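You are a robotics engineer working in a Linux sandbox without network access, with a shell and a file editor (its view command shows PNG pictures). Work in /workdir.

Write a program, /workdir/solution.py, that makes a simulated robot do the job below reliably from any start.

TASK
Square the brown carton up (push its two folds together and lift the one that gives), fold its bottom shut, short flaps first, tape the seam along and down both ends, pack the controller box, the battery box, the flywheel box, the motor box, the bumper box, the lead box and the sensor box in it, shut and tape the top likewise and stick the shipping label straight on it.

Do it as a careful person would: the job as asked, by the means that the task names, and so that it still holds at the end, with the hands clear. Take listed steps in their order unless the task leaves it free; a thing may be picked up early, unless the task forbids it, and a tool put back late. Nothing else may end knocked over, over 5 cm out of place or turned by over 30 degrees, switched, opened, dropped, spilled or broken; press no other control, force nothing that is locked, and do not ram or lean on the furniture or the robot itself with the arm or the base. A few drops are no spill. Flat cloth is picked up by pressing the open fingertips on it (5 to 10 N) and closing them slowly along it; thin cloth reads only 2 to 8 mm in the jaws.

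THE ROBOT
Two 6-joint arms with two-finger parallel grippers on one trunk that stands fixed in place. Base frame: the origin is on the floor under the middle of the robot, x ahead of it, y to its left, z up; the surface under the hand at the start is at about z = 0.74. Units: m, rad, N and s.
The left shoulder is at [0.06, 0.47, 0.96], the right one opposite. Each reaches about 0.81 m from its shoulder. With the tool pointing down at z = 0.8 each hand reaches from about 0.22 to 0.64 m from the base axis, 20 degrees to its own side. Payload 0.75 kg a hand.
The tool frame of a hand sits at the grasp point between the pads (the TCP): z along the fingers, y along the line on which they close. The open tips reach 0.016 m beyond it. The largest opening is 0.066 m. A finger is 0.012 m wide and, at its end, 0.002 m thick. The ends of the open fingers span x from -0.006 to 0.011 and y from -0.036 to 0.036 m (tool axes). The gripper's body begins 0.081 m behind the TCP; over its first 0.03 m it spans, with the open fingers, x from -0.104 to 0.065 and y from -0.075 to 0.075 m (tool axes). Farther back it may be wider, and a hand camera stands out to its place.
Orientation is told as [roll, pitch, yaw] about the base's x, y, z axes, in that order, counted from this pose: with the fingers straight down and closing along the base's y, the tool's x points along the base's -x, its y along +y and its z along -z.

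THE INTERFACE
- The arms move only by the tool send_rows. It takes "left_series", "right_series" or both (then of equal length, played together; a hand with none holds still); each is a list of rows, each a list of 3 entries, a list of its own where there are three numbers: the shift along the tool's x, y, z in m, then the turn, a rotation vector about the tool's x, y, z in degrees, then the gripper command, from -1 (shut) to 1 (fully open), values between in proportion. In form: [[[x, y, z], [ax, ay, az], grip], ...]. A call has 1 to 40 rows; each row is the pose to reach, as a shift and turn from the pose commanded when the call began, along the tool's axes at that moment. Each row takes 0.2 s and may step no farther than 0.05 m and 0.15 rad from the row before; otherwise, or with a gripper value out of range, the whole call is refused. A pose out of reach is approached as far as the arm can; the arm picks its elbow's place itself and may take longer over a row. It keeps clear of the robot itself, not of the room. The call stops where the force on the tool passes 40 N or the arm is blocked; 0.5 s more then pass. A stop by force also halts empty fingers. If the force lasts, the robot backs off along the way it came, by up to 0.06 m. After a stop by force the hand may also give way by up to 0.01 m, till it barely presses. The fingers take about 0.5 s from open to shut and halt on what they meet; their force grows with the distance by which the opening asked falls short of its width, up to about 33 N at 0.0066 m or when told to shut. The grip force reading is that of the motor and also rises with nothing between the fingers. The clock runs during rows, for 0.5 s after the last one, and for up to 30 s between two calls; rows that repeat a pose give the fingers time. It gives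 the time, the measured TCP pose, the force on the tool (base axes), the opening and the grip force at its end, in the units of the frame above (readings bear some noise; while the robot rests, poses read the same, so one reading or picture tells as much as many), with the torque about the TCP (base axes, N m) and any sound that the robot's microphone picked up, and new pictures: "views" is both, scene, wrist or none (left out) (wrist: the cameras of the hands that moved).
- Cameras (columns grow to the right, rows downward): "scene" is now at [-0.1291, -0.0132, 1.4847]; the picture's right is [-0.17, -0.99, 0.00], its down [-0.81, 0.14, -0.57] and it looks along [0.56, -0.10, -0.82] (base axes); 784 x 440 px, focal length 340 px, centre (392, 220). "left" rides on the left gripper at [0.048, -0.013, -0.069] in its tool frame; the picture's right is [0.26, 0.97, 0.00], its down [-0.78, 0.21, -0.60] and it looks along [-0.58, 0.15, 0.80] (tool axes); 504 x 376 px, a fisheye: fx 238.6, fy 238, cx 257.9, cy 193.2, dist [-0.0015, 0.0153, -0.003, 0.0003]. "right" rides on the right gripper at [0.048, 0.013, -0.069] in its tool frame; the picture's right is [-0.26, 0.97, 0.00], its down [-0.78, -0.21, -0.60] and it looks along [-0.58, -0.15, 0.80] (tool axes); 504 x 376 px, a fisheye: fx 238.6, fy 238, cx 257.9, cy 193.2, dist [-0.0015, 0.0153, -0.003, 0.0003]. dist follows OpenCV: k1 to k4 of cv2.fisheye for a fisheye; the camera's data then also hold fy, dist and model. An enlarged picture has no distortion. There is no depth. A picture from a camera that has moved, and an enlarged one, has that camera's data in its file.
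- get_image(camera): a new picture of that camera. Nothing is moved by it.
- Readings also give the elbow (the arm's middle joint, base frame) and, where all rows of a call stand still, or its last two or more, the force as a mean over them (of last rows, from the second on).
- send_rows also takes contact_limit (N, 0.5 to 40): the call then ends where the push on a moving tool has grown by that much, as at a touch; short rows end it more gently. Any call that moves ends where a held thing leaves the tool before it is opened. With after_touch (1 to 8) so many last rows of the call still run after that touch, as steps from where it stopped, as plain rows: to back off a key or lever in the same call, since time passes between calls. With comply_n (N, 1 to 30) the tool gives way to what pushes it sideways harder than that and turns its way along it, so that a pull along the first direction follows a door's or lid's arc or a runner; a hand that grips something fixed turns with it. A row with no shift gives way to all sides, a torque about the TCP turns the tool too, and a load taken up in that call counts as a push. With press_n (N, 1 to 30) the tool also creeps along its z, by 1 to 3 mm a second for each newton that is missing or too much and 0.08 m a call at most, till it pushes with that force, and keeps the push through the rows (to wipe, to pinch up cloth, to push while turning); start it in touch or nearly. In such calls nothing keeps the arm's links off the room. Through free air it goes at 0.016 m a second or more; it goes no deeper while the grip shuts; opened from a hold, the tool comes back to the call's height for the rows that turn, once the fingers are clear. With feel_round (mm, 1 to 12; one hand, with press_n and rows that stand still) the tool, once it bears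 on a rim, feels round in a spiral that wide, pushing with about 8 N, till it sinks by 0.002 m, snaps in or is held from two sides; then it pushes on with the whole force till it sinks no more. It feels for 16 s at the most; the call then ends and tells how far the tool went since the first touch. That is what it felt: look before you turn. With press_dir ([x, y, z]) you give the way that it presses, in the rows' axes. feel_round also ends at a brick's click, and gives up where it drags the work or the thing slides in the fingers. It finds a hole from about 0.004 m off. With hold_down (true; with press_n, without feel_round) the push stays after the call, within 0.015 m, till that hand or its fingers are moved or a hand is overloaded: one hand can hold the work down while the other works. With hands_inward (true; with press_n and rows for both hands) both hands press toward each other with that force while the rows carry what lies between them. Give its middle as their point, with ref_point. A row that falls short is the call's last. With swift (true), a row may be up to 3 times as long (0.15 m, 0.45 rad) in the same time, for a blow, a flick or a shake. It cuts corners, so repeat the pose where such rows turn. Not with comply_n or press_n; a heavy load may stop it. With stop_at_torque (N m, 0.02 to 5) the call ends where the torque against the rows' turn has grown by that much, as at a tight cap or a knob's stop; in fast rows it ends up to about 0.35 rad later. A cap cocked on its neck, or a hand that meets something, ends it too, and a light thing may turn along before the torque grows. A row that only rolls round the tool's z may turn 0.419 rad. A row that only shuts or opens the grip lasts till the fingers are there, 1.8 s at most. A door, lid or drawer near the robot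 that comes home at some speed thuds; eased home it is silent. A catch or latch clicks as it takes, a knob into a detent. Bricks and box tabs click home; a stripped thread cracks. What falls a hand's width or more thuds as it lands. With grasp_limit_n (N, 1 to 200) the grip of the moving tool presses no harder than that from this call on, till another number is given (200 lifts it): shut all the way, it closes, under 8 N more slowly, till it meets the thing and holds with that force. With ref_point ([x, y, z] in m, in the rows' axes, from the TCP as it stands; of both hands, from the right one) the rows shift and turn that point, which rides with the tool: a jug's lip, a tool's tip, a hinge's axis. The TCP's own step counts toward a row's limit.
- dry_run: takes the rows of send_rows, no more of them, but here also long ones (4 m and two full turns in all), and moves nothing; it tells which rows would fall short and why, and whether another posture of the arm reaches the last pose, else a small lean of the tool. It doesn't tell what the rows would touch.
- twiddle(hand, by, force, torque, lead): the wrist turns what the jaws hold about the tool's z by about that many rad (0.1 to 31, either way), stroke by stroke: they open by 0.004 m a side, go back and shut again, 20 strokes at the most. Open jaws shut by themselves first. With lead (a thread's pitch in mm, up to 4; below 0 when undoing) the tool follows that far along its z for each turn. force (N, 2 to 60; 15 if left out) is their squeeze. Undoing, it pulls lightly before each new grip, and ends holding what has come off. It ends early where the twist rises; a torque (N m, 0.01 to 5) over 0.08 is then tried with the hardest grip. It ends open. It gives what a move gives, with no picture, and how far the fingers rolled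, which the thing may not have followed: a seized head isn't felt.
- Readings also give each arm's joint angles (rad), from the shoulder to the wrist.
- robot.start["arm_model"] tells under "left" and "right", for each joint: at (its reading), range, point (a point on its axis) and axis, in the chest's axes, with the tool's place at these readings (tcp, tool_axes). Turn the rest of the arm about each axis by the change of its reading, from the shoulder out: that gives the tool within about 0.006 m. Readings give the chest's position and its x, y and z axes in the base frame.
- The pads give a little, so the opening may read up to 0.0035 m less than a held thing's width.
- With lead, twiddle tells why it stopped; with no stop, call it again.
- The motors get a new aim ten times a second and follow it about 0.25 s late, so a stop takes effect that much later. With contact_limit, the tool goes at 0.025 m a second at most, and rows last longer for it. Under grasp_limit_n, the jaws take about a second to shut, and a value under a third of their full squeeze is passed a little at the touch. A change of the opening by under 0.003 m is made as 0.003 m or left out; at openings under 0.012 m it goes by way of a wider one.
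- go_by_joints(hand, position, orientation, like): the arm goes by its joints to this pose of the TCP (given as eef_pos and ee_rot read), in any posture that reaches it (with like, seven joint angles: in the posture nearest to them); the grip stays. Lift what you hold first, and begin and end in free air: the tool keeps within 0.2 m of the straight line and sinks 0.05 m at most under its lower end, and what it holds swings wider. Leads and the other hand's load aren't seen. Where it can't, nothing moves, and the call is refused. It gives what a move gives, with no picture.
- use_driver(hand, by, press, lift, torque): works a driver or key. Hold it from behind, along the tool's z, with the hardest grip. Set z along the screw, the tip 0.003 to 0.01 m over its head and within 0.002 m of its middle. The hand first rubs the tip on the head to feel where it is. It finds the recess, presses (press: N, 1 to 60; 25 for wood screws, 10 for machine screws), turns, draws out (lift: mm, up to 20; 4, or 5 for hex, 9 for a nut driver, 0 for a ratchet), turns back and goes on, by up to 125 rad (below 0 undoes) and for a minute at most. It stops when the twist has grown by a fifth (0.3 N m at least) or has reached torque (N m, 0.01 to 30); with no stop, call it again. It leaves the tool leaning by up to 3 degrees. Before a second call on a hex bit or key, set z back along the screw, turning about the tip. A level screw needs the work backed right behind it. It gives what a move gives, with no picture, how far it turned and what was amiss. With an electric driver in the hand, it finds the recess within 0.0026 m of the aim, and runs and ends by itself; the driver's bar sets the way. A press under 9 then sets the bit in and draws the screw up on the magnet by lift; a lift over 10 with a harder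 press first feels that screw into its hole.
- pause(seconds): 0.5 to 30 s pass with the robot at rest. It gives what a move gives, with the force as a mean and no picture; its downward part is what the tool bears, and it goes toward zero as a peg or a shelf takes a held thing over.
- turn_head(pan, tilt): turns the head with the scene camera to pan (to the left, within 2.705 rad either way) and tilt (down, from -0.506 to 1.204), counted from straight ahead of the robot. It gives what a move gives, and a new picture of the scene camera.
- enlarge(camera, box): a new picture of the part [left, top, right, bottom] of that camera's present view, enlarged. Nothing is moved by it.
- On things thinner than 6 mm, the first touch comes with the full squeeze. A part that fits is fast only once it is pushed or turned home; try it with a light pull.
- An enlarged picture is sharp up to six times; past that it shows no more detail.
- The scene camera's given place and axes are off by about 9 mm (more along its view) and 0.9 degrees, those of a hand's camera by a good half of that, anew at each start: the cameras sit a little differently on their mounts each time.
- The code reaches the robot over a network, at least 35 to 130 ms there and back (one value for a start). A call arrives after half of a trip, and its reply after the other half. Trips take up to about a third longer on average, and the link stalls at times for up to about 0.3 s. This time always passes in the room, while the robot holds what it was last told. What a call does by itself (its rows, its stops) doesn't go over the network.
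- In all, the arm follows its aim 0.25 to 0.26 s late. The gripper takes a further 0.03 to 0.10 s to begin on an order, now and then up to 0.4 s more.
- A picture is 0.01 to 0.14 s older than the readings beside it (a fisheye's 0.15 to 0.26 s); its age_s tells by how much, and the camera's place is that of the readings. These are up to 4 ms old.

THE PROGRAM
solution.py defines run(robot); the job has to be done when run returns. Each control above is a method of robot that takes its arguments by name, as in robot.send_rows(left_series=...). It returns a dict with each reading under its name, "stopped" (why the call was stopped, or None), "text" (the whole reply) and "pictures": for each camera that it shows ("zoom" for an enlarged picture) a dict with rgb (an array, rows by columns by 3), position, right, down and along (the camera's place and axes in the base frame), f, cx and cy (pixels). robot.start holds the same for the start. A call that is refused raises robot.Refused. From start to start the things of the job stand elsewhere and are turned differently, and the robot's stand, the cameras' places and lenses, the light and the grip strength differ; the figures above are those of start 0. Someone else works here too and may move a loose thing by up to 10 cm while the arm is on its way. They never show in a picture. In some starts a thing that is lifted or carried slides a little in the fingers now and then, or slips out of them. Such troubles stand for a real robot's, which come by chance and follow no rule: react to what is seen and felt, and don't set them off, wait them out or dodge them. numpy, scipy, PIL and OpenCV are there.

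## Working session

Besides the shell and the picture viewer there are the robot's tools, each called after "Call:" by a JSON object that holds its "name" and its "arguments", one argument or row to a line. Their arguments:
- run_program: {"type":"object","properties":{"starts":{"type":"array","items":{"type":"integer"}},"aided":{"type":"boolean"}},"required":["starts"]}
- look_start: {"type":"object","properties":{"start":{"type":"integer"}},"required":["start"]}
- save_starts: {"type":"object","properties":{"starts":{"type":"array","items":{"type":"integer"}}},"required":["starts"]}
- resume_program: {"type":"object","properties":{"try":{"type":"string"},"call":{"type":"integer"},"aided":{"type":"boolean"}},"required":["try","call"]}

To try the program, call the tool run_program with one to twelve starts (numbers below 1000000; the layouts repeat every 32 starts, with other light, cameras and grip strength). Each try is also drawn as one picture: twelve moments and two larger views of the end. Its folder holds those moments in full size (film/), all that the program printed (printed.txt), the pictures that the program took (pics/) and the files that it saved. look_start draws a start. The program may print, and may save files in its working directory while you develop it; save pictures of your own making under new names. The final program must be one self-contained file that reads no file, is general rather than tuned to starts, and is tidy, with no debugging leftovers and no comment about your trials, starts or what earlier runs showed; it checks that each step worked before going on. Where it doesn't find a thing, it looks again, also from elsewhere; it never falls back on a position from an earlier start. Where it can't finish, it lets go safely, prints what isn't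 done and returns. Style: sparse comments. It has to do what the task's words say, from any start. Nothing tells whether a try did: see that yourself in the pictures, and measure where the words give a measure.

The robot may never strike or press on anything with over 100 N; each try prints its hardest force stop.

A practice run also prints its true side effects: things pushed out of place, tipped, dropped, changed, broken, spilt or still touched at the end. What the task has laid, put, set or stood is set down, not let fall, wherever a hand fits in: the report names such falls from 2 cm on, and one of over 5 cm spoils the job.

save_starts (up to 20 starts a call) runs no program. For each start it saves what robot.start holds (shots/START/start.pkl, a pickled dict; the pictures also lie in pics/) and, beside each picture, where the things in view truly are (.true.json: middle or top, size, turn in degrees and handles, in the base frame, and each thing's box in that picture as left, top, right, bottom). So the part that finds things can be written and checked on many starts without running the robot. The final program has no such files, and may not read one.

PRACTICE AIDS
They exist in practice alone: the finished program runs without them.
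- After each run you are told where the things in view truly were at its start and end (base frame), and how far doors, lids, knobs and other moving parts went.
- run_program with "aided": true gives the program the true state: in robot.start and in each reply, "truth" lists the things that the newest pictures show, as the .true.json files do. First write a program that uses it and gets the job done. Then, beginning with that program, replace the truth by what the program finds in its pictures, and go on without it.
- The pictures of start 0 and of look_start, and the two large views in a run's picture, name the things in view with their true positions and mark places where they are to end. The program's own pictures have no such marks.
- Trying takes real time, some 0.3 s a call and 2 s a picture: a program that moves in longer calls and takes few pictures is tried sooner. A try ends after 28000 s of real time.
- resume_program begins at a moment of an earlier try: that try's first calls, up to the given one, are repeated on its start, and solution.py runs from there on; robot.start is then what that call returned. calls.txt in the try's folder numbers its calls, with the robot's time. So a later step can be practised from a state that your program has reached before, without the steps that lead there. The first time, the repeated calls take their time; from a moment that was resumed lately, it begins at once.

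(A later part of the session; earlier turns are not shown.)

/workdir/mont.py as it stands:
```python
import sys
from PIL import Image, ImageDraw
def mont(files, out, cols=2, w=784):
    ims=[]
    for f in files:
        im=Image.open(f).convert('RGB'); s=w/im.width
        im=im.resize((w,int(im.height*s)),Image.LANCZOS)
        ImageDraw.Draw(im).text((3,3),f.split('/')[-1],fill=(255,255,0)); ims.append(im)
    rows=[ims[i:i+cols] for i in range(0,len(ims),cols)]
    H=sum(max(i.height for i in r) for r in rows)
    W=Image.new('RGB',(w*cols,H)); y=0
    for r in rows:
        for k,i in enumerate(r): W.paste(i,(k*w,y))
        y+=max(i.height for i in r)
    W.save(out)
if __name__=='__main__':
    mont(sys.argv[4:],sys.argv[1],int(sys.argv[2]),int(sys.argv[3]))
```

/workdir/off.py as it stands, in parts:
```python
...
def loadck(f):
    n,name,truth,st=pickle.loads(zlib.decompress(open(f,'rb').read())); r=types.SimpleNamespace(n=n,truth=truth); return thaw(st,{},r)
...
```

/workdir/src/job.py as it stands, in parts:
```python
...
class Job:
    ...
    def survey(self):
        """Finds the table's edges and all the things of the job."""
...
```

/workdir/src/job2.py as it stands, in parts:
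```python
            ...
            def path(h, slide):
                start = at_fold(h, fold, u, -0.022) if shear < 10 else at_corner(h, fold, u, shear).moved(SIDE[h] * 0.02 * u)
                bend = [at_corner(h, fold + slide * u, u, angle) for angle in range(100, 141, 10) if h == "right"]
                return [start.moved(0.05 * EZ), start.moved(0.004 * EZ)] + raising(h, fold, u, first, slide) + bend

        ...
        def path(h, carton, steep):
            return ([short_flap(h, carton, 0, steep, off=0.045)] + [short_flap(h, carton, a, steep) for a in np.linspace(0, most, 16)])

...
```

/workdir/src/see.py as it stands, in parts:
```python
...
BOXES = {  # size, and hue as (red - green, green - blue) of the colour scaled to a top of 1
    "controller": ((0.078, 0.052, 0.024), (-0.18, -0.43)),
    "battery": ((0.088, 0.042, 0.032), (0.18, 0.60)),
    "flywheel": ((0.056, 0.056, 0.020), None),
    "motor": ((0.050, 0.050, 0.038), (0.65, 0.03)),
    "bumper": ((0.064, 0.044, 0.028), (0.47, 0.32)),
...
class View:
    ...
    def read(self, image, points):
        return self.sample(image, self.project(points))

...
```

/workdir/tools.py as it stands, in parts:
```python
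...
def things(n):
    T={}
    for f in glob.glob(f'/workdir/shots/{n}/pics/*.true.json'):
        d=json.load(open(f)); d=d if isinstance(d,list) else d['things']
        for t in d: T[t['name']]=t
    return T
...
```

```bash
cd /workdir && sed -n 672,740p src/job2.py; sed -n 778,934p src/job2.py
```

```text
    def stow(self):
        """Sets the box in the left hand down on its stack; False if it has swung round in the jaws or is lost."""
        rig, (_, name, home, (lean, _, slide)) = self.rig, self.held
        stack = STACK_OF[name]
        for _ in range(4):
            spot = Block((*self.carton.at(STACKS[stack][0])[:2], self.levels[stack] + home.size[2] / 2), self.carton.axis, home.size)
            path = stowing(self.carton, spot, lean, slide)
            score, q = rig.rate("left", path, ("carton", "table", "right", *BOXES))
            if score:
                rig.travel("left", q, pace=0.8)
                if self.see_carton():
                    break
            self.drag(*self.station("pack"), 0.025 if score else 0.01)
        else:
            raise Failed("the carton does not stay in its place")
        if self.holds_box():
            grasp = box_grasp(home, 0, lean, 0, slide)
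            swung = self.eyes.hand("left").has_swung(name, rig.pose("left"), (home.corners() - grasp.p) @ grasp.R)
            cmp_held(self)  #D
            if swung:
                self.put()
                return False
            rig.settle("left")
            rig.move(left=[pose.moved(gap=SHUT) for pose in path[1:-1]], shift=0.01)
            rig.settle("left", tries=2)
            rig.lower("left", path[-1], np.arange(0.012, -0.017, -0.004))
        placed, top = self.holds_box(), spot.top + rig.pose("left").p[2] - path[-1].p[2]
        self.release(spot, path[-1])
        rig.move(left=[pose for pose in path[-2::-1] if pose.p[2] > rig.aim("left").p[2] - 0.005], shift=0.015)
        cmp_box(rig, name, spot, round(top - spot.top, 3), "put")  #D
        if placed:
            self.levels[stack] = np.clip(top, spot.top - 0.003, spot.top + 0.03)
        elif not self.lies_in_carton(name):
            self.seek_box(name)
            return False
        return True

    def lies_in_carton(self, name):
        view = self.eyes.peer("left", self.carton.at(up=-0.08), -EZ, 0.15, (0.26, 0.32))
        fits = (view.find_box(name, None, level) for level in {FLOOR, *self.levels})
        return any(share > 0.45 and self.things["carton"].distance(box.centre) < 0 for box, share in fits)

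    def pack_box(self, name):
        for _ in range(8):
            found = self.packing_grasps(name, self.things[name])
            log("pack", name, found and found[0][0])  #D
            if not found:
                self.restage(name)
            elif self.take("left", name, *found[0]) and self.stow():
                return
        raise Failed(f"the {name} box cannot be packed")

    def pack(self):
        self.seek_lost()
        self.drag(*self.station("pack"))
        while self.unpacked:
            self.pack_box(self.unpacked[0])
            del self.things[self.unpacked.pop(0)]
        self.rig.rest("left")

    def restage(self, name):
        """Moves a box to where it can be taken in the way that its stack needs."""
        size, room = self.things[name].size, [on_table(self.carton.centre, self.carton.axis, BODY + (0.12, 0.12, 0))]
        spots = (spot for spot in self.parking(name, room) if self.packing_grasps(name, on_table(*spot, size)))
        spots = list(itertools.islice(spots, 30))
        if not (self.shift_box("left", name, spots) or self.rake("left", name) or self.shift_box("left", name, spots, True)):
            raise Failed(f"the {name} box is out of reach")

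    def fold_top(self):
    def see_label(self):
        """Looks at the label on its feeder; True if it is where it was."""
        was = self.label
        if not (was and self.note_label(self.eyes.scene(on_table(was[0], 0, (0.4, 0.4, 0.08)).corners()))):
            self.search_table(self.note_label, "label")
            return False
        return norm(self.label[0] - was[0]) < 0.006 and abs(self.label[1] - was[1]) < 4

    def peel_label(self):
        """Takes the label off its feeder, and notes the side that the hand is rolled to."""
        rig = self.rig
        for _ in range(4):
            self.shove(*self.station("label"), 0.018)
            self.see_label()
            how, q = rig.choose("right", lambda *how: peeling(*self.label, *how), itertools.product((15, 22, 30, 38, 45), (1, -1)),
                                lambda pitch, roll: 0.007 * pitch, ("feeder", "leaflet"))
            path = peeling(*self.label, *how)
            rig.enter({"right": q}, path[0].gap)
            if not self.see_label():
                rig.rest("right")
                continue
            rig.move(right=path[1], shift=0.01)
            rig.settle("right")
            if rig.move(right=path[2], shift=0.005):
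                rig.grip(3, right=SHUT)
                log("peel", how); rep(rig, "pinch", "right")  #D
                rig.move(right=path[3:], shift=0.005)
                rig.arm["right"].carry(LABEL_LOAD)
                self.label_roll = how[1]
                return
            rig.move(right=path[1::-1], shift=0.01)
            rig.rest("right")
        raise Failed("the label cannot be taken off its feeder")

    def sight_label(self, profile):
        spot = self.carton.at(0, LABEL_OFF)
        found = self.eyes.scene(Block(spot + 0.03 * EZ, 0, (0.2, 0.3, 0.06)).corners()).find_label_over(spot, self.carton.axis, profile)
        cmp_label(self, *found)  #D
        return found

    def bring_label(self):
        """The right hand brings the label over the carton, and the left one waits beside it."""
        rig = self.rig
        for _ in range(4):
            self.see_carton()
            carton = self.carton
            how, q = rig.choose("right", lambda *how: sum(labelling(carton.at(0, LABEL_OFF), carton.axis, *how), []),
                                itertools.product((28, 32, 36), (self.label_roll,)), lambda pitch, roll: 0.01 * pitch, ("carton", "left"))
            rig.travel("right", q, pace=0.6)
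            waiting = [dabbing(carton, 0.12, 0.05), dabbing(carton, 0.05), dabbing(carton, -0.05)]
            rig.enter({"left": rig.choose("left", lambda: waiting, [()], ignore=("carton", "right"))[1]}, waiting[0].gap)
            if self.see_carton():
                self.place(carton)
                return how
            rig.rest("left")
        raise Failed("the carton does not stay in its place")

    def lay_label(self, pitch, roll):
        """Lines the label up by eye and lays it down; gives the hand's way out, or None if it has no label."""
        rig = self.rig
        goal = spot, axis = self.carton.at(0, LABEL_OFF), self.carton.axis
        for _ in range(4):
            lay, away = labelling(spot, axis, pitch, roll)
            rig.move(right=lay[1], shift=0.006)
            rig.settle("right")
            centre, yaw, share = self.sight_label(label_profile(pitch, pitch + 13, 0.016))
            if share < 0.3:
                rig.move(right=lay[0])
                return None
            if norm(centre - goal[0]) < 0.003 and abs(yaw - goal[1]) < 2:
                break
            spot, axis = goal[0] + rot_z(rad(goal[1] - yaw)) @ (spot - centre), axis + goal[1] - yaw
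        rig.move(right=lay[2:], shift=0.004)
        return away

    def dab(self, along, gap=0.034):
        rig = self.rig
        rig.move(left=[rig.aim("left").moved(0.01 * EZ), dabbing(self.carton, along, 0.01, gap)], shift=0.008)
        rig.bear("left", dabbing(self.carton, along, 0, gap), 11)

    def stick_label(self):
        rig = self.rig
        for _ in range(3):
            if self.label_roll is None:
                self.peel_label()
            away, self.label_roll = self.lay_label(*self.bring_label()), None
            rig.arm["right"].carry()
            if away:
                rig.move(left=dabbing(self.carton, 0.045, 0.02), shift=0.01)
                for along in (0.045, 0.018, -0.006):
                    self.dab(along)
                rig.grip(3, right=away[0].gap)
                rig.move(right=away, shift=0.004)
                rig.rest("right")
                for along in (-0.02, -0.035, -0.05):
                    self.dab(along, 0.02)
                rig.withdraw("left")
                return
            rig.rest(*HANDS)
        raise Failed("the label does not come off its feeder")

    def press_label(self):
        rig = self.rig
        waiting = [dabbing(self.carton, -0.048, 0.04, 0.054), dabbing(self.carton, 0.048, 0.04, 0.054)]
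        rig.enter({"left": rig.choose("left", lambda: waiting, [()], ignore=("carton",))[1]}, waiting[0].gap)
        for along in np.linspace(-0.048, 0.048, 6):
            self.dab(along, 0.054)
        rig.withdraw("left")
        rig.rest("left")
        self.see_carton()
        _, yaw, share = self.sight_label([(-0.057, 0), (0.057, 0)])
        if share < 0.55 or abs(yaw - self.carton.axis) > 6:
            raise Failed("the label does not lie flat and straight on the carton")

    # -------------------------------------------------------------- troubles

    def stand_clear(self):
        """Puts down what the hands hold and takes them out of the way, as far as that can be done."""
        rig = self.rig

        def leave(h):
            if rig.clearance(h, rig.joints(h)[None])[0] < 0.01:
                if not len(rig.arm[h].load):
                    rig.grip(2, **{h: max(rig.width(h), 0.03)})
                rig.withdraw(h)

        self.holding = False
        for h in HANDS:
            rig.arm[h].lose(rig.joints(h))
        for action in (lambda: leave("right"), lambda: leave("left"), lambda: self.held and self.put(),
                       lambda: self.gun_out and self.put_gun(), lambda: rig.rest("left"), lambda: rig.rest("right")):
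                action()


STEPS = (("calibrating the cameras", Job.calibrate), ("finding the things", Job.survey), ("making room", Job.clear),
         ("squaring the carton", Job.square), ("standing it up", Job.stand_up),
         ("shutting and taping its bottom", Job.tape_bottom), ("turning it round", Job.turn_round), ("taping the other end", Job.tape_bottom),
         ("laying it down", Job.lay_down), ("standing it upright", Job.turn_upright), ("packing the boxes", Job.pack),
         ("shutting and taping its top", Job.tape_top), ("turning it round", Job.turn_round), ("taping the other end", Job.tape_top),
         ("sticking the label on", Job.stick_label), ("pressing it down", Job.press_label))


def run(robot):
    job = Job(robot)
    for done, (_, step) in enumerate(STEPS):
        for _ in range(3):
            try:
                step(job)
                break
            except Exception as trouble:
                print(f"Trouble: {trouble}.")
                job.stand_clear()
        else:
            print("Not done: " + ", ".join(what for what, _ in STEPS[done:]) + ".")
            return
    print("The carton is packed, taped and labelled.")
```

```bash
cd /workdir && cat off.py; ls runs/123_start29; for s in 28 29 30 31; do echo == $s; tail -n 14 runs/123_start$s/log.txt | cut -c1-200; done
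```

```text
exec(open('/workdir/plan1.py').read().split("if __name__")[0])
import zlib
log=lambda *a: None
def loadck(f):
    n,name,truth,st=pickle.loads(zlib.decompress(open(f,'rb').read())); r=types.SimpleNamespace(n=n,truth=truth); return thaw(st,{},r)
def why(g,h,path,ignore=()):
    path=densify(path); arm=g.arm[h]; out=[]
    gap=max(arm.gap if a.gap is None else a.gap for a in path)
    for q in arm.postures(path[:1])[:,0]:
        Q=arm.track(path,q); m=np.nan_to_num(np.minimum(Q-LIMITS[:,0],LIMITS[:,1]-Q),nan=-9); i,k=np.unravel_index(m.argmin(),m.shape)
        c=g.clearance(h,np.nan_to_num(Q),(*ignore,OTHER[h]),gap)
        out.append(f"m{m.min():.2f}(j{k}@{i}/{len(Q)}) el{np.nanmin(Q[:,2]):.2f} w{np.nanmin(np.abs(Q[:,4])):.2f}@{np.nanargmin(np.abs(Q[:,4])) if np.isfinite(Q[:,4]).any() else -1} c{c.min()*1000:.0f}@{c.argmin()}")
    return " | ".join(out)
def sview(j,f):
    p=load(f); return View(p,*Eyes.scene_camera(p,j.eyes.error),j.eyes.white['scene'])
def overlay(v,field,pieces,reach=.004):
    im=np.clip(v.picture['rgb']*1.4,0,255).astype(np.uint8).copy(); P,A=v.outline(pieces,.006); good,n,t=v.edges(field,P,A,reach*v.scale(P[0]))
    for p,g in zip(v.project(P),good): cv2.circle(im,(int(p[0]),int(p[1])),1,(0,255,0) if g else (255,0,255),-1)
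    return im
def grey(f): return np.dstack([np.where(np.isnan(f),0,f*255),np.nan_to_num(f)*255,np.where(np.isnan(f),160,f*255)]).astype(np.uint8)
cal.dat
calibrate.ck
calls.txt
clear.ck
film
film.png
lay_down.ck
log.txt
pics
printed.txt
solution.py
square.ck
stand_up.ck
survey.ck
tape_bottom1.ck
tape_bottom2.ck
turn_round1.ck
turn_upright.ck
== 28
   all_card 1.0
taped [0.27 0.23 0.2 ]
CK tape_top2 #1010 t=2068
   carton [ 0.398 -0.152] 124 (90, 90, 90, 90) share 0.91 err [-4.  3.] 1 tilt None bb90 bt90 bw88 fb90 ft90 lb90 lt90 lw92 rb90 rt90 rw92
agree 1.84 {'left': (315, 10, -1), 'right': (315, 0, -1)}
   carton [ 0.398 -0.152] 124 (90, 90, 90, 90) share 0.90 err [-4.  3.] 1 tilt None bb90 bt90 bw88 fb90 ft90 lb90 lt90 lw92 rb90 rt90 rw92
shoved #1020 t=2092 l tip[0.391 0.1   0.812] e[ 0. -0. -2.] r[-0.  0.  0.] F[ 4. -3. -1.] w65.7
shoved #1020 t=2092 r tip[ 0.353 -0.154  0.813] e[ 2. -2.  0.] r[ 0. -0. -0.] F[-2. -5.  2.] w65.7
   carton [ 0.373 -0.032] 115 (90, 90, 90, 90) share 0.90 err [-4.  2.] 0 tilt None bb90 bt90 bw88 fb90 ft90 lb90 lt90 lw92 rb90 rt90 rw92
FAIL #1025 stick_label:2544>peel_label:2474>choose:497 Failed('the right hand finds no posture for its work')
   carton [ 0.373 -0.032] 116 (90, 90, 90, 90) share 0.91 err [-4.  2.] 1 tilt None bb90 bt90 bw88 fb90 ft90 lb90 lt90 lw92 rb90 rt90 rw92
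FAIL #1031 stick_label:2544>peel_label:2474>choose:497 Failed('the right hand finds no posture for its work')
   carton [ 0.373 -0.032] 116 (90, 90, 90, 90) share 0.91 err [-4.  2.] 1 tilt None bb90 bt90 bw88 fb90 ft90 lb90 lt90 lw92 rb90 rt90 rw92
FAIL #1037 stick_label:2544>peel_label:2474>choose:497 Failed('the right hand finds no posture for its work')
== 29
   grasp battery left (0, 26, 0, 0.024) finger-truth y -4 box [-6.  2.  0.] lag [-1. -1.  1.] w -1.1
   carton [ 0.375 -0.004] 122 (0, 0, 0, 0) share 0.84 err [2. 1.] 1 tilt None bb90 bw88 fb90 lb90 lw92 rb90 rw92
   swing 0 0.0 0.56
   held shift [-4.  1. -1.] tilt 0
   lowered -8 [-1.  1. -6.]
   see battery put [-4.  5. -1.] yaw 5 share -0.00
pack flywheel []
FAIL #528 pack:2410>pack_box:2401>restage:2420 Failed('the flywheel box is out of reach')
   carton [ 0.375 -0.004] 122 (0, 0, 0, 0) share 0.97 err [2. 1.] 1 tilt None bb90 bw88 fb90 lb90 lw92 rb90 rw92
pack flywheel []
FAIL #533 pack:2410>pack_box:2401>restage:2420 Failed('the flywheel box is out of reach')
   carton [ 0.375 -0.004] 122 (0, 0, 0, 0) share 0.98 err [2. 1.] 1 tilt None bb90 bw88 fb90 lb90 lw92 rb90 rw92
pack flywheel []
FAIL #538 pack:2410>pack_box:2401>restage:2420 Failed('the flywheel box is out of reach')
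== 30
   carton [ 0.372 -0.03 ] 117 (90, 90, 90, 90) share 0.96 err [1. 4.] 1 tilt None bb90 bt90 bw88 fb90 ft90 lb90 lt90 lw92 rb90 rt90 rw92
   carton [ 0.372 -0.03 ] 117 (90, 90, 90, 90) share 0.95 err [1. 4.] 1 tilt None bb90 bt90 bw88 fb90 ft90 lb90 lt90 lw92 rb90 rt90 rw92
   carton [ 0.372 -0.03 ] 117 (90, 90, 90, 90) share 0.95 err [1. 4.] 1 tilt None bb90 bt90 bw88 fb90 ft90 lb90 lt90 lw92 rb90 rt90 rw92
FAIL #1079 stick_label:2544>peel_label:2492 Failed('the label cannot be taken off its feeder')
   carton [ 0.373 -0.03 ] 117 (90, 90, 90, 90) share 0.94 err [2. 4.] 1 tilt None bb90 bt90 bw88 fb90 ft90 lb90 lt90 lw92 rb90 rt90 rw92
   carton [ 0.372 -0.03 ] 117 (90, 90, 90, 90) share 0.95 err [1. 4.] 1 tilt None bb90 bt90 bw88 fb90 ft90 lb90 lt90 lw92 rb90 rt90 rw92
   carton [ 0.372 -0.03 ] 117 (90, 90, 90, 90) share 0.96 err [1. 4.] 1 tilt None bb90 bt90 bw88 fb90 ft90 lb90 lt90 lw92 rb90 rt90 rw92
   carton [ 0.372 -0.03 ] 117 (90, 90, 90, 90) share 0.95 err [1. 4.] 1 tilt None bb90 bt90 bw88 fb90 ft90 lb90 lt90 lw92 rb90 rt90 rw92
FAIL #1115 stick_label:2544>peel_label:2492 Failed('the label cannot be taken off its feeder')
   carton [ 0.372 -0.03 ] 117 (90, 90, 90, 90) share 0.96 err [1. 4.] 1 tilt None bb90 bt90 bw88 fb90 ft90 lb90 lt90 lw92 rb90 rt90 rw92
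   carton [ 0.372 -0.03 ] 117 (90, 90, 90, 90) share 0.96 err [1. 4.] 1 tilt None bb90 bt90 bw88 fb90 ft90 lb90 lt90 lw92 rb90 rt90 rw92
   carton [ 0.372 -0.03 ] 117 (90, 90, 90, 90) share 0.94 err [1. 4.] 1 tilt None bb90 bt90 bw88 fb90 ft90 lb90 lt90 lw92 rb90 rt90 rw92
   carton [ 0.372 -0.03 ] 117 (90, 90, 90, 90) share 0.97 err [1. 4.] 1 tilt None bb90 bt90 bw88 fb90 ft90 lb90 lt90 lw92 rb90 rt90 rw92
FAIL #1151 stick_label:2544>peel_label:2492 Failed('the label cannot be taken off its feeder')
== 31
   grasp motor left (270, 0, 0) finger-truth y -6 box [ 6. -0.  0.] lag [ 0. -1.  1.] w -1.0
   lowered -4 [ 3.  0. -3.]
   see motor put [6. 2. 0.] yaw -1 share 1.00
survey con[ 9. -1.]-0 bat[ 8. -1.]1 fly[ 9. -1.]-0 mot[ 9. -0.]5 bum[9. 1.]1 lea[10. -0.]-1 sen[8. 0.]-3 gun[10.  6.]0 label[4. 1.]-0 [0.25 0.65]
CK clear #111 t=245
   tube [0.441 0.088] -87 shear 2 share 0.99 err [6. 1.] 0 2.0 2.0
agree 1.88 {'left': (0, 0), 'right': (0, 0)}
   tube [0.442 0.088] -87 shear 2 share 0.97 err [6. 1.] 0 2.0 2.0
   tube [0.405 0.104] -92 shear 2 share 0.99 err [6. 1.] 0 2.0 2.0
FAIL #121 square:1768>agree:515 Failed('the two hands find no posture for their work')
   tube [0.405 0.104] -92 shear 2 share 0.99 err [6. 1.] 0 2.0 2.0
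FAIL #126 square:1768>agree:515 Failed('the two hands find no posture for their work')
   tube [0.405 0.104] -92 shear 2 share 0.98 err [6. 1.] 0 2.0 2.0
FAIL #131 square:1768>agree:515 Failed('the two hands find no posture for their work')
```

```bash
cd /workdir && grep -n "def peeling" -B3 -A22 src/paths.py; grep -n "def at_fold" -A42 src/paths.py; sed -n '/def rate/,/def enter/p' src/core.py; tail -n 32 runs/123_start30/calls.txt | cut -c1-110 | head -14; ls runs/123_start30/pics | tail -8
```

```text
224-    return tip_at(point, frame(leaning(-ahead, 90 - pitch), y=roll * EZ), gap)
225-
226-
227:def peeling(centre, yaw, pitch, roll):
228-    """To the label's free end, and up with it so that it peels off its backing."""
229-    ahead = heading(yaw + 90)
230-    return [pinching(centre + (0.075 + up) * EZ + (on - 0.045) * ahead, ahead, pitch, roll, gap) for on, up, gap in (
231-        (-0.05, 0.04, 0.03), (-0.03, 0.008, 0.03), (0, 0.005, 0.03), (0.008, 0.035, SHUT), (0.018, 0.075, SHUT), (0, 0.13, SHUT))]
232-
233-
234-LABEL_LOAD = [(x, 0, z, 0.032) for x in (-0.016, 0.016) for z in (0.035, 0.07, 0.1)]
235-LABEL_OFF = -0.041
236-
237-
238-def label_profile(pitch, droop, up=0.0):
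239-    """The held label from the side, with its free end where it belongs: that end, its bend, the fingertips, the held end."""
240-    end = vec(0.057, up)
241-    bend = end + 0.069 * heading(180 - droop)[:2]
242-    return [end, bend, bend + 0.028 * heading(180 - pitch)[:2], bend + 0.045 * heading(180 - pitch)[:2]]
243-
244-
245-def labelling(spot, axis, pitch, roll):
246-    """The hanging label's end comes down first, and the hand lays the rest down round it; then the way out."""
247-    ahead, droop = heading(axis), pitch + 13
248-    way = [label_profile(pitch, *k)[2] for k in ((droop, 0.05), (droop, 0.016), (droop, 0), (droop - 14, 0), (13, 0), (0, -0.001))]
249-    poses = [pinching(spot + along * ahead + up * EZ, ahead, pitch, roll) for along, up in way + [(-0.04, 0.013), (-0.085, 0.013), (-0.12, 0.07)]]
19:def at_fold(h, fold, u, squeeze, lift=0.0, up=0.0):
20-    """A shut hand at its fold of the flat carton; `fold` is the left one."""
21-    if h == "left":
22-        return tip_at(fold + (squeeze / 2 - 0.004) * u + up * EZ, leant(-u, 27), SHUT)
23-    return tip_at(fold + (0.42 - squeeze / 2) * u + (0.002 + lift + up) * EZ, leant(-u, 10), SHUT)
24-
25-
26-def at_corner(h, foot, u, shear):
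27-    """The left hand behind the tube's foot, the right one over its raised corner."""
28-    squeeze = np.interp(shear, (25, 60, 90, 100), (0.016, 0.008, 0.008, 0))
29-    if h == "left":
30-        return tip_at(foot + 0.003 * EZ + (squeeze / 2 - 0.006) * u, leant(-u, np.interp(shear, (35, 90), (27, 50))), SHUT)
31-    up = u * np.cos(rad(shear)) + EZ * np.sin(rad(shear))
32-    R = leant(-u, np.interp(shear, (30, 90, 115), (10, 27, 38)))
33-    down = np.interp(shear, (70, 97), (0, 0.012)) * unit(up + EZ)
34-    return tip_at(foot + (0.244 - squeeze / 2) * u + 0.17 * up + 0.008 * EZ + R @ vec(-0.011, 0, 0.014) - down, R, SHUT)
35-
36-
37-def raising(h, fold, u, first, slide):
38-    """Poses that take the tube from one angle to square, while its foot slides."""
39-    shears = np.linspace(first, 90, 8)
40-    return [at_corner(h, fold + u * slide * (shear - first + 20) / (110 - first), u, shear) for shear in shears]
41-
42-
43-def standing_up(h, centre, yaw, shear, far, goal, pitch, most):
44-    """Pinching the near short flaps and tipping the lying carton over its far edge: approach, turn, and leaving."""
45-    height = np.interp(pitch, (15, 35), (0.058, 0.04))
46-    ahead = heading(yaw + wrap(goal.axis - yaw, 180) + 90)
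47-    start, end = centre + far * heading(yaw + 90), goal.centre - 0.089 * ahead
48-
49-    def pose(share, turn, rise, back=0.0, gap=SHUT):
50-        u = heading(yaw + share * wrap(goal.axis - yaw, 180))
51-        v = np.cross(EZ, u)
52-        grip = (SIDE[h] * 0.122 + (height + 0.085) / np.tan(rad(shear))) * u - (far + 0.112) * v + (0.089 + height) * EZ
53-        dip = rad(pitch + min(turn, most))
54-        R = frame(v * np.cos(dip) - EZ * np.sin(dip), y=-u)
55-        return Pose(start + (end - start) * share + rise * EZ + expm(-u * rad(turn)) @ grip - back * R[:, 2], R, gap)
56-
57-    lifted = [pose(share, share * most, 0.016) for share in np.linspace(0, 1, 9)]
58-    return ([pose(0, 0, 0.02, 0.06, 0.055), pose(0, 0, 0.005, 0.045, 0.055), pose(0, 0, 0, 0, 0.055)],
59-            lifted + [pose(1, most, 0), pose(1, 90, -0.002)], [pose(1, 90, 0, 0.02, 0.045), pose(1, 90, 0, 0.05, 0.045).moved(-0.03 * ahead)])
60-
61-
    def rate(self, h, path, ignore=(), wrists=(0, 1)):
        """How well the arm can follow a path (0: not at all), and the joint angles to begin it with."""
        arm, best = self.arm[h], (0.0, None)
        if not margin(arm.postures(path)).max(0).min() > 0.03:
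            return best
        path = densify(path)
        gap = max(arm.gap if a.gap is None else a.gap for a in path)
        for q in arm.postures(path[:1])[wrists, 0]:
            Q = arm.track(path, q)
            joints = min(margin(Q).min() - 0.03, Q[:, 2].min() - 0.4, 0.3)
            wrist = min(np.abs(Q[:, 4]).min() - 0.1, 0.9 - np.abs(np.diff(Q, axis=0)).max(initial=0), 0.3)
            room = min(20 * self.clearance(h, Q, ignore, gap).min(), 0.3) if joints > 0 and wrist > 0 else 0
            if room > 0:
                score = 1 + np.sqrt(0.3 * vec(joints, wrist, room)).sum() - 0.005 * np.abs(q - arm.want).sum()
                best = max(best, (score, q), key=lambda b: b[0])
        return best

    def ranked(self, h, build, options, cost=None, ignore=()):
        """(option, first joint angles) for the options whose paths the arm can follow, the best first."""
        rated = [(*self.rate(h, build(*option), ignore), option) for option in options]
        rated = [(score - (cost(*option) if cost else 0), option, q) for score, q, option in rated if score]
        return [(option, q) for _, option, q in sorted(rated, key=lambda r: -r[0])]

    def choose(self, h, build, options, cost=None, ignore=()):
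        found = self.ranked(h, build, options, cost, ignore)
        if not found:
            raise Failed(f"the {h} hand finds no posture for its work")
        return found[0]

    def agree(self, build, shared, own=((),), cost=None, ignore=()):
        """For each hand, the arguments of its path and its first joint angles: one shared option, and one of its own."""
        best, plans = 0.0, None
        for common in shared:
            rated = {}
            for h in HANDS:
                tried = [(*self.rate(h, build(h, *common, *option), (*ignore, OTHER[h])), (*common, *option)) for option in own]
                tried = [(score - (cost(*option) if cost else 0), option, q) for score, q, option in tried if score]
                if not tried:
                    break
                rated[h] = max(tried, key=lambda t: t[0])
            scores = [r[0] for r in rated.values()]
            if len(rated) == 2 and sum(scores) + min(scores) > best:
                best, plans = sum(scores) + min(scores), {h: r[1:] for h, r in rated.items()}
        if plans is None:
            raise Failed("the two hands find no posture for their work")
        log("agree", round(best / 3, 2), {h: p[0] for h, p in plans.items()})  #D
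        return {h: p[0] for h, p in plans.items()}, {h: p[1] for h, p in plans.items()}

    def both(self, build, **options):
        return self.move(build("left"), build("right"), **options)

    def enter(self, goals, gap):
1124 2162.6 s enlarge
1125 2168.2 s send_rows
1126 2168.3 s enlarge
1127 2168.5 s enlarge
1128 2168.9 s enlarge
1129 2169.2 s enlarge
1130 2170.2 s send_rows
1131 2175.5 s send_rows
1132 2175.6 s enlarge
1133 2181.2 s send_rows
1134 2181.3 s enlarge
1135 2181.5 s enlarge
1136 2181.9 s enlarge
1137 2182.2 s enlarge
944_zoom.json
944_zoom.png
945_zoom.json
945_zoom.png
949_zoom.json
949_zoom.png
997_zoom.json
997_zoom.png
```

```bash
cd /workdir && sed -n '/def find_label(/,/def find_label_over/p' src/see.py; sed -n '/def clearance/,/^    def /p' src/core.py; cat plan1.py | head -50
```

```text
    def find_label(self, near=None):
        """The label on its feeder: looked for where it was and at the dark feeder, and placed by its own edges."""
        dark, pale = self.likeness(None), np.clip((self.light - 0.4) / 0.4, 0, 1)
        guesses = [self.search(dark, FEEDER, vec(*spot[:2], TABLE), range(-130, -45, 6), 0.048, 0.008)
                   for spot in self.blobs(dark, 0.016, TABLE + 0.04)[:5]] + ([near] if near else [])
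        guesses = [self.search(pale, LABEL, centre, yaw + np.arange(-12, 13, 3), 0.018, 0.003) for centre, yaw in guesses]
        fits = [self.fit(pale, LABEL, *guess, reaches=(0.004, 0.003)) for guess in guesses]
        return max(fits, key=lambda f: f[2], default=(None, 0.0, 0.0))

    def find_label_over(self, spot, axis, profile):
    def clearance(self, h, Q, ignore=(), gap=None):
        """Least distance of the arm and its load from the table, the things and the other arm, for each posture."""
        centres, radii = self.arm[h].balls(Q, gap)
        height = centres[..., 2] - TABLE + 0.015 * (np.arange(len(radii)) < 4)
        gaps = [height + ("table" in ignore)] + [b.distance(centres) for name, b in self.things.items() if name not in ignore]
        if OTHER[h] not in ignore:
            theirs, sizes = self.arm[OTHER[h]].balls(self.joints(OTHER[h])[None])
            gaps.append((norm(centres[:, :, None] - theirs[0]) - sizes).min(-1))
        column = shoulder(h) + (centres[:, -1] - shoulder(h)) * vec(-0.2, 0, 0.2, 0.4, 0.6)[:, None, None]
        own = (norm(centres[:, :-5] - column[:, :, None]) - radii[:-5]).min((0, 2)) - 0.07
        return np.minimum((np.min(gaps, 0) - radii).min(-1), own)

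    def route(self, h, goal):
# offline planning check of clear() with true positions
exec(open('tools.py').read()); exec(compile(open('src/paths.py').read(),'src/paths.py','exec')); exec(compile(open('src/job.py').read()+open('src/job2.py').read(),'job','exec'))
import types,time
log=lambda *a: None
EDG=[[0.23, 0.5], [0.23, 0.44], [0.25, 0.51], [0.25, 0.55], [0.23, 0.5], [0.22, 0.5], [0.29, 0.61], [0.29, 0.59], [0.23, 0.42], [0.22, 0.65], [0.26, 0.45], [0.23, 0.53], [0.26, 0.55], [0.29, 0.56], [0.23, 0.5], [0.25, 0.55]]
def world(n):
    T=things(n); j=Job(types.SimpleNamespace(start=pickle.load(open(f'shots/{n}/start.pkl','rb')))); g=j.rig; g.last=dict(g.last)
    for h in HANDS: g.last[h+'_joint angles']=np.insert(REST,2,0); g.arm[h].lose(REST)
    g.rest=lambda *a: None; j.survey=lambda: None; j.edges=EDG[n]
    t=T['brown carton inside']; u=heading(t['yaw']); j.flat=(vec(*t['top'][:2],TABLE)+.085*u+.045*np.cross(EZ,u),t['yaw']); j.things['flat']=on_table(*j.flat,(.41,.273,.012))
    for k in BOXES:
        if k+' box' in T: t=T[k+' box']; j.things[k]=Block(t['centre'],t['yaw'],t['size'])
        else: j.things[k]=on_table(vec(.6,-.1,0),30,BOXES[k][0])
    t=T.get('red tape gun')
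    if t: c=vec(*t['handles'][0][:2],TABLE); j.note_gun(types.SimpleNamespace(find_gun=lambda:(c,t['yaw'],1)))
    elif not j.note_gun(View(g.robot.start['pictures']['scene'])): j.note_gun(types.SimpleNamespace(find_gun=lambda:(vec(.38,-.44,TABLE),0,1)))
    t=T.get('shipping label',dict(centre=(.68,-.33),yaw=-90)); j.note_label(types.SimpleNamespace(find_label=lambda k:(vec(*t['centre'][:2],TABLE),t['yaw'],1)))
    return j
if __name__=='__main__':
  ims=[]
  for n in range(16):
    j=world(n); out=[]; t0=time.time(); im=np.full((240,420,3),255,np.uint8)
    def poly(b,c,th=1): P=b.corners()[[0,2,6,4]]; cv2.polylines(im,[np.int32(np.c_[(.68-P[:,1])*400,(.75-P[:,0])*400])],True,c,th)
    for k in BOXES: poly(j.things[k],(180,180,180))
    j.take=lambda h,name,how,q: out.append(f'{name[:3]}{h[0]}{how}') or True
    j.put=lambda h,name,spot,*a: j.things.__setitem__(name,spot)
    try: j.clear()
    except Failed as e: out.append('FAIL')
    print(n,' '.join(out).replace(', ',','),round(time.time()-t0))
    for b in j.work_room(): poly(b,(200,150,80))
    for k in BOXES: poly(j.things[k],(0,0,255),2)
    poly(Block((j.edges[0]+.3,j.edges[1]-.64,0),0,(.6,1.28,0)),(0,150,0)); ims.append(im)
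  sheet(ims,4,420)
```

```bash
cd /workdir && python3 mont.py /tmp/m.png 3 500 $(ls runs/123_start30/pics/*.png | sort -t/ -k4 -n | tail -9); sed -n '/^def things/,/^def /p' tools.py; ls shots | sort -n | tr '\n' ' '
```

```text
def things(n):
    T={}
    for f in glob.glob(f'/workdir/shots/{n}/pics/*.true.json'):
        d=json.load(open(f)); d=d if isinstance(d,list) else d['things']
        for t in d: T[t['name']]=t
    return T
def ortho(v,im,z=TABLE,x=(0.1,0.95),y=(-0.95,0.85),s=0.004):
0 1 2 3 4 5 6 7 8 9 10 11 12 13 14 15 32 33 34 35 36 37 38 39 72 73 74 75 108 109 110 111 
```

View /tmp/m.png

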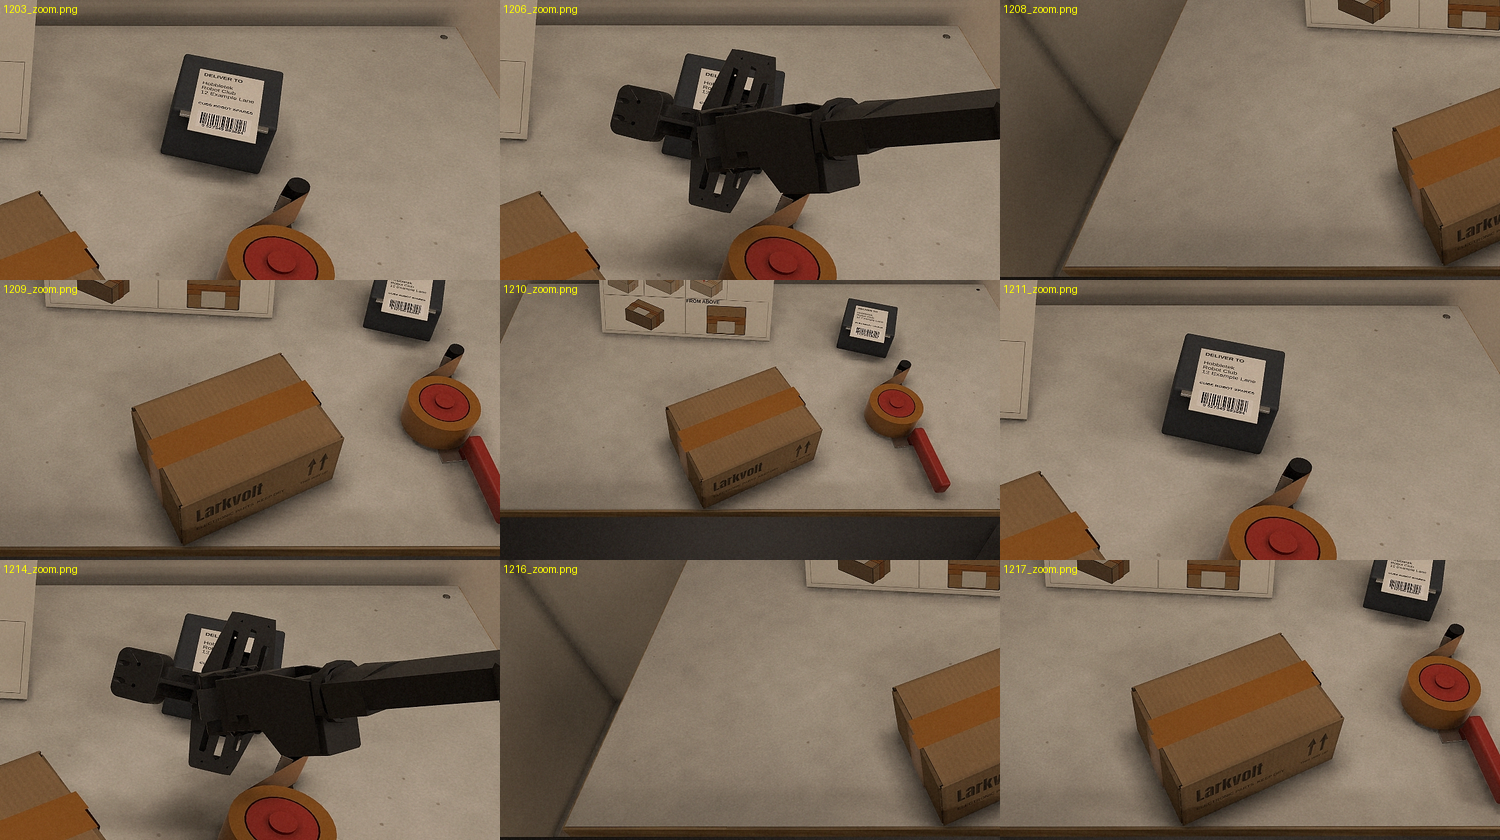

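Call:
{"name": "save_starts", "arguments": {
  "starts": [16,17,18,19,20,21,22,23,24,25,26,27,28,29,30,31]
}}

```text
shots/16: start.pkl, pics/000_scene.true.json, pics/000_right.true.json, pics/000_left.true.json
shots/17: start.pkl, pics/000_scene.true.json, pics/000_right.true.json, pics/000_left.true.json
shots/18: start.pkl, pics/000_scene.true.json, pics/000_right.true.json, pics/000_left.true.json
shots/19: start.pkl, pics/000_scene.true.json, pics/000_right.true.json, pics/000_left.true.json
shots/20: start.pkl, pics/000_scene.true.json, pics/000_right.true.json, pics/000_left.true.json
shots/21: start.pkl, pics/000_scene.true.json, pics/000_right.true.json, pics/000_left.true.json
shots/22: start.pkl, pics/000_scene.true.json, pics/000_right.true.json, pics/000_left.true.json
shots/23: start.pkl, pics/000_scene.true.json, pics/000_right.true.json, pics/000_left.true.json
shots/24: start.pkl, pics/000_scene.true.json, pics/000_right.true.json, pics/000_left.true.json
shots/25: start.pkl, pics/000_scene.true.json, pics/000_right.true.json, pics/000_left.true.json
shots/26: start.pkl, pics/000_scene.true.json, pics/000_right.true.json, pics/000_left.true.json
shots/27: start.pkl, pics/000_scene.true.json, pics/000_right.true.json, pics/000_left.true.json
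shots/28: start.pkl, pics/000_scene.true.json, pics/000_right.true.json, pics/000_left.true.json
shots/29: start.pkl, pics/000_scene.true.json, pics/000_right.true.json, pics/000_left.true.json
shots/30: start.pkl, pics/000_scene.true.json, pics/000_right.true.json, pics/000_left.true.json
shots/31: start.pkl, pics/000_scene.true.json, pics/000_right.true.json, pics/000_left.true.json
```

```bash
cd /workdir && cat > lay.py <<'E'
exec(open('off.py').read())
import glob,re
out={}
for n in range(32):
    best=None
    for d in sorted(glob.glob('runs/*_start*'),key=lambda d:-int(d.split('/')[1].split('_')[0])):
        s=int(d.split('start')[1])
        if s%32==n and os.path.exists(d+'/survey.ck') :
            try: j=loadck(d+'/survey.ck'); best=dict(edges=j.edges,flat=j.flat,gun=j.gun,label=j.label,boxes={k:j.things[k] for k in BOXES}); break
            except Exception as e: pass
    if best:
        best['boxes']={k:(b.centre,b.yaw,b.size) for k,b in best['boxes'].items()}
        out[n]=best; f=lambda p:'%.3f %.3f %4.0f'%(p[0][0],p[0][1],p[1])
        print(n,'edge %.2f %.2f'%tuple(best['edges']),'| flat',f(best['flat']),'| gun',f(best['gun']),'| label',f(best['label']))
    else:
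        T=things(n); g=lambda k:T.get(k) and (np.round(T[k].get('centre',T[k].get('top'))[:2],3),round(T[k]['yaw']))
        print(n,'none',g('brown carton inside'),g('red tape gun'),g('shipping label'))
pickle.dump(out,open('lay.pkl','wb'))
E
python3 lay.py 2>&1 | tail -40
```

```text
0 edge 0.25 0.50 | flat 0.399 -0.113  -95 | gun 0.376 -0.427  -11 | label 0.686 -0.331  -89
1 edge 0.24 0.45 | flat 0.416 -0.193  -90 | gun 0.362 -0.499    3 | label 0.674 -0.398 -105
2 edge 0.25 0.50 | flat 0.379 -0.150  -92 | gun 0.351 -0.469   12 | label 0.683 -0.370  -57
3 edge 0.24 0.55 | flat 0.489 -0.132  -91 | gun 0.347 -0.423    1 | label 0.674 -0.282  -67
4 edge 0.25 0.50 | flat 0.387 -0.178  -99 | gun 0.376 -0.516   11 | label 0.700 -0.303 -104
5 edge 0.25 0.50 | flat 0.442 -0.112  -93 | gun 0.346 -0.483   14 | label 0.652 -0.384  -89
6 edge 0.30 0.59 | flat 0.435 -0.079  -98 | gun 0.401 -0.423   -0 | label 0.725 -0.295  -95
7 edge 0.30 0.60 | flat 0.471 -0.041  -90 | gun 0.402 -0.381    6 | label 0.720 -0.243  -91
8 edge 0.24 0.45 | flat 0.389 -0.196  -71 | gun 0.425 -0.551   -1 | label 0.745 -0.345  -96
9 edge 0.22 0.65 | flat 0.323 0.082  -84 | gun 0.366 -0.328  -11 | label 0.704 -0.184  -83
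10 edge 0.24 0.45 | flat 0.346 -0.182  -89 | gun 0.363 -0.519   -7 | label 0.703 -0.420  -99
11 edge 0.25 0.56 | flat 0.424 -0.087  -90 | gun 0.358 -0.426    6 | label 0.675 -0.285  -90
12 edge 0.24 0.55 | flat 0.345 -0.098  -89 | gun 0.341 -0.442   20 | label 0.666 -0.262  -90
13 edge 0.29 0.55 | flat 0.407 -0.101  -92 | gun 0.398 -0.443   -8 | label 0.740 -0.261 -118
14 edge 0.25 0.50 | flat 0.356 -0.149  -82 | gun 0.370 -0.555   25 | label 0.737 -0.299  -80
15 edge 0.24 0.55 | flat 0.410 -0.093  -90 | gun 0.341 -0.432    6 | label 0.659 -0.294  -90
16 none (array([0.386, 0.025]), -87) None (array([ 0.667, -0.217]), -88)
17 none (array([ 0.372, -0.055]), -90) None (array([ 0.667, -0.34 ]), -90)
18 none (array([0.385, 0.047]), -94) None (array([ 0.709, -0.206]), -105)
19 none (array([ 0.342, -0.073]), -86) None (array([ 0.738, -0.342]), -100)
20 none (array([ 0.452, -0.027]), -92) None (array([ 0.741, -0.242]), -88)
21 none (array([ 0.35 , -0.138]), -84) None (array([ 0.712, -0.375]), -118)
22 none (array([ 0.379, -0.104]), -80) None (array([ 0.728, -0.33 ]), -61)
23 none (array([ 0.372, -0.105]), -90) None (array([ 0.667, -0.39 ]), -90)
24 none (array([0.426, 0.038]), -112) None (array([ 0.721, -0.313]), -89)
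25 none (array([ 0.422, -0.005]), -90) None (array([ 0.717, -0.29 ]), -90)
26 edge 0.26 0.60 | flat 0.370 -0.064  -86 | gun 0.423 -0.383   19 | label 0.742 -0.218  -94
27 none (array([ 0.312, -0.094]), -77) None (array([ 0.666, -0.418]), -70)
28 edge 0.24 0.50 | flat 0.376 -0.124  -84 | gun 0.360 -0.470   12 | label 0.703 -0.373  -85
29 edge 0.25 0.60 | flat 0.387 -0.010  -91 | gun 0.391 -0.430   19 | label 0.709 -0.222 -105
30 edge 0.25 0.55 | flat 0.404 -0.086  -75 | gun 0.327 -0.389    7 | label 0.675 -0.332 -108
31 edge 0.25 0.65 | flat 0.446 0.003  -87 | gun 0.332 -0.315    2 | label 0.661 -0.201  -77
```

```bash
cd /workdir && wc fake.py && head -c 1500 fake.py; sed -n 174,238p src/job2.py; sed -n 354,439p src/job2.py
```

```text
  34  124 2044 fake.py
# offline check of solution.py: perfect tracking, no physics
import pickle, sys, copy, os, traceback, json, glob, time
import numpy as np
from scipy.spatial.transform import Rotation
os.makedirs('/tmp/fake',exist_ok=True); os.chdir('/tmp/fake')
if os.path.exists('log.txt'): os.remove('log.txt')
S={}; exec(compile(open('/workdir/solution.py').read(),'/workdir/solution.py','exec'),S)
class R:
    class Refused(Exception): pass
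    def __init__(s,n):
        s.start=pickle.load(open(f'/workdir/shots/{n}/start.pkl','rb'))
        d=json.load(open(f'/workdir/shots/{n}/pics/000_scene.true.json')); s.start['truth']=d if isinstance(d,list) else d['things']
        s.now=copy.copy(s.start); s.now['stopped']=None; s.now['text']=''; s.n=0
    def setq(s,h,q): s.now[h+'_joint angles']=np.insert(q,2,0).tolist()
    def go_by_joints(s,hand,position,orientation,like):
        s.now=copy.copy(s.now); s.n+=1; s.now['t']+=2; s.setq(hand,np.array(like)[[0,1,3,4,5,6]]); return s.now
    def send_rows(s,**k):
        s.now=copy.copy(s.now); s.n+=1
        for h in ('left','right'):
            if h+'_series' not in k: continue
            q=np.array(s.now[h+'_joint angles'],float)[[0,1,3,4,5,6]]; p0,R0=S['fk'](h,q)[:2]; A=S['Arm'](h,q,s.start['pictures'][h])
            Q=A.track([S['Pose'](p0+R0@np.array(sh),R0@S['expm'](np.radians(tu))) for sh,tu,g in k[h+'_series']],q)
            if S['margin'](Q).min()<-1e-3: print('FAKE: out of reach',h,s.n)
            else: s.setq(h,Q[-1])
            s.n    def drag(self, at, axis, within=0.012):
        """Slides the carton along by its near long flap."""
        rig = self.rig
        for _ in range(5):
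            self.see_carton()
            carton = self.carton
            if norm((carton.centre - at)[:2]) < within and abs(carton.axis - axis) < 250 * within:
                return
            rig.rest("left")
            how, q = rig.choose("right", lambda *how: dragging(carton, at, axis, *how), ignore=("carton",),
                                options=itertools.product((-30, -15, 0, 15, 30), (-30, -15, 0, 15, 30), (1, -1)),
                                cost=lambda first, last, flip: 0.003 * (abs(first) + abs(last)) + 0.02 * abs(first - last))
            above, pinch, *way, clear = dragging(carton, at, axis, *how)
            rig.enter({"right": q}, above.gap)
            if not self.see_carton():
                continue
            rig.settle("right")
            if rig.move(right=pinch, shift=0.01):
                rig.grip(3, right=SHUT)
            log("drag", how); rep(rig, "pinch", "right")  #D
            if 0.0012 < rig.width("right") < 0.006:
                rig.move(right=way, shift=0.008, turn=0.04)
                self.place(carton.toward(at, axis))
                above = clear
            rig.grip(2, right=above.gap)
            rig.move(right=above, shift=0.012)
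            rig.rest("right")
        raise Failed("the carton cannot be brought to its place")

    def shove(self, at, axis, within=0.015):
        """Slides and turns the shut carton between both hands, by a quarter turn at a time; it trails them a little."""
        rig = self.rig
        for _ in range(8):
            self.see_carton()
            turn = axis - self.carton.axis
            if norm((self.carton.centre - at)[:2]) < within and abs(turn) < 300 * within:
                return self.place(self.carton.toward(self.carton.centre, self.carton.axis % 180))
            goal = self.carton.axis + turn / np.ceil(abs(turn) / 105 + 0.01) + np.clip(turn, -3.5, 3.5)
            plans, goals = rig.agree(lambda h, *how: cornering(h, self.carton, at, goal, *how), [(45,), (135,), (225,), (315,)],
                                     list(itertools.product((0, 10, 20, 30), (1, -1))), lambda corner, lean, flip: 0.004 * lean, ("carton",))
            rig.enter(goals, OPEN)
            if self.see_carton():
                paths = {h: cornering(h, self.carton, at, goal, *plans[h]) for h in HANDS}
                rig.both(lambda h: paths[h][:2], shift=0.012)
                rig.settle(*HANDS)
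                if rig.both(lambda h: paths[h][2:-2], shift=0.006, turn=0.05):
                    rep(rig, "shoved")  #D
                    rig.both(lambda h: paths[h][-2:], shift=0.012)
                    self.place(self.carton.toward(at, goal))
                else:
                    rig.withdraw(*HANDS, by=0.08)
            rig.rest(*HANDS)
        raise Failed("the carton cannot be brought to its place")

    # -------------------------------------------------------------- flaps

    def approach(self, build, own, cost=None, gap=SHUT):
        """Brings both hands to the start of their paths on the carton; gives each hand's option."""
        for _ in range(4):
            self.see_carton()
            plans, goals = self.rig.agree(lambda h, *how: build(h, self.carton, *how), [()], own, cost, ("carton",))
            self.rig.enter(goals, gap)
            if self.see_carton():
                return plans
        raise Failed("the carton does not stay in its place")
    def look_for_gun(self, centre, yaw):
        return self.note_gun(self.eyes.scene(on_table(centre + 0.08 * heading(yaw), 0, (0.5, 0.5, 0.06)).corners()))

    def see_gun(self):
        """Looks at the lying tape gun; True if it is where it was."""
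        was = self.gun
        if not (was and self.look_for_gun(*was)):
            self.search_table(self.note_gun, "tape gun")
            return False
        cmp_gun(self.rig, *self.gun, 1)  #D
        return norm(self.gun[0] - was[0]) < 0.008 and abs(self.gun[1] - was[1]) < 5

    def rate_stroke(self, carton, slant):
        path = [rolling(carton, *place) for part in tape_stroke(carton, slant) for place in part]
        return self.rig.rate("right", path, ("carton", "handle", "roll", "table", "left"), [1])

    def can_tape(self, centre, axis, score=1.5):
        rig, arm, carton = self.rig, self.rig.arm["right"], Carton(centre, axis, self.carton.rim, CLOSED)
        self.things["carton"] = carton.block()
        arm.carry(*GUN_LOAD)
        can = self.rate_stroke(carton, 28)[0] > score and rig.rate("left", [straddling(carton)], ("carton", "right"))[0] > score
        arm.carry()
        can = can and bool(self.gun_ways())
        self.place(self.carton)
        return can

    def taping_station(self):
        """The place nearest to the usual one where the carton can be taped, with the gun and the feeder where they are."""
        self.see_gun()
        (at, axis), offs = self.station("tape"), cuboid(range(-2, 5), range(-2, 7), range(-2, 3))
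        tools = [self.things[k] for k in ("handle", "roll", "feeder") if k in self.things]
        places = [(at + 0.013 * off * (1, 1, 0), axis + 3 * off[2]) for off in sorted(offs, key=norm)]
        for play in (1, 0.5, 0):
            for centre, turned in places:
                if (min(tool.distance(centre) for tool in tools) > 0.17 and self.can_tape(centre, turned, 1.75)
                        and all(self.can_tape(centre + play * 0.01 * way, turned + play * 3 * turn)
                                for way, turn in ((EX, 1), (-EX, -1), (EY, 1), (-EY, -1)))):
                    log("station", centre, turned, play)  #D
                    return centre, turned
        raise Failed("there is no room for taping the carton")

    def bring_to_tape(self):
        """Moves the carton till the arms can tape it."""
        for within in (0.012, 0.008, 0.006):
            if not self.can_tape(self.carton.centre, self.carton.axis, 1.65):
                (self.drag if self.carton.angles[1] < 30 else self.shove)(*self.taping_station(), within)

    def holds_gun(self):
        return 0.017 < self.rig.width("right") < 0.032

    def gun_ways(self):
        return self.rig.ranked("right", lambda raised: gun_path(*self.gun, raised), [(0,), (10,), (20,), (30,)],
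                               lambda raised: 0.002 * raised, ("handle", "roll", "table", "left"))

    def take_gun(self):
        rig = self.rig
        for _ in range(6):
            self.see_gun()
            ways = self.gun_ways()
            if not ways:
                break
            (raised,), q = ways[0]
            rig.enter({"right": q}, 0.056)
            centre, yaw = self.gun
            if not self.see_gun():
                continue
            start, above, _, grasp, lifted = gun_path(centre, yaw, raised)
            rig.move(right=above)
            rig.settle("right")
            if rig.move(right=grasp, shift=0.008):
                rig.grip(3, right=SHUT)
            rep(rig, "gun", "right")  #D
            if self.holds_gun():
                if not (self.gun_out or self.gun_home and norm(centre - self.gun_home[0]) < 0.025):
                    self.gun_home = centre, yaw
                self.gun_out, self.gun_width = True, rig.width("right")
                rig.arm["right"].carry(*GUN_LOAD)
                rig.move(right=lifted.moved(gap=SHUT), shift=0.012)
                if self.holds_gun():
                    del self.things["handle"], self.things["roll"]
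                    return
                self.recover_gun()
            else:
                rig.move(right=[grasp, start])
        raise Failed("the tape gun cannot be taken up")
```

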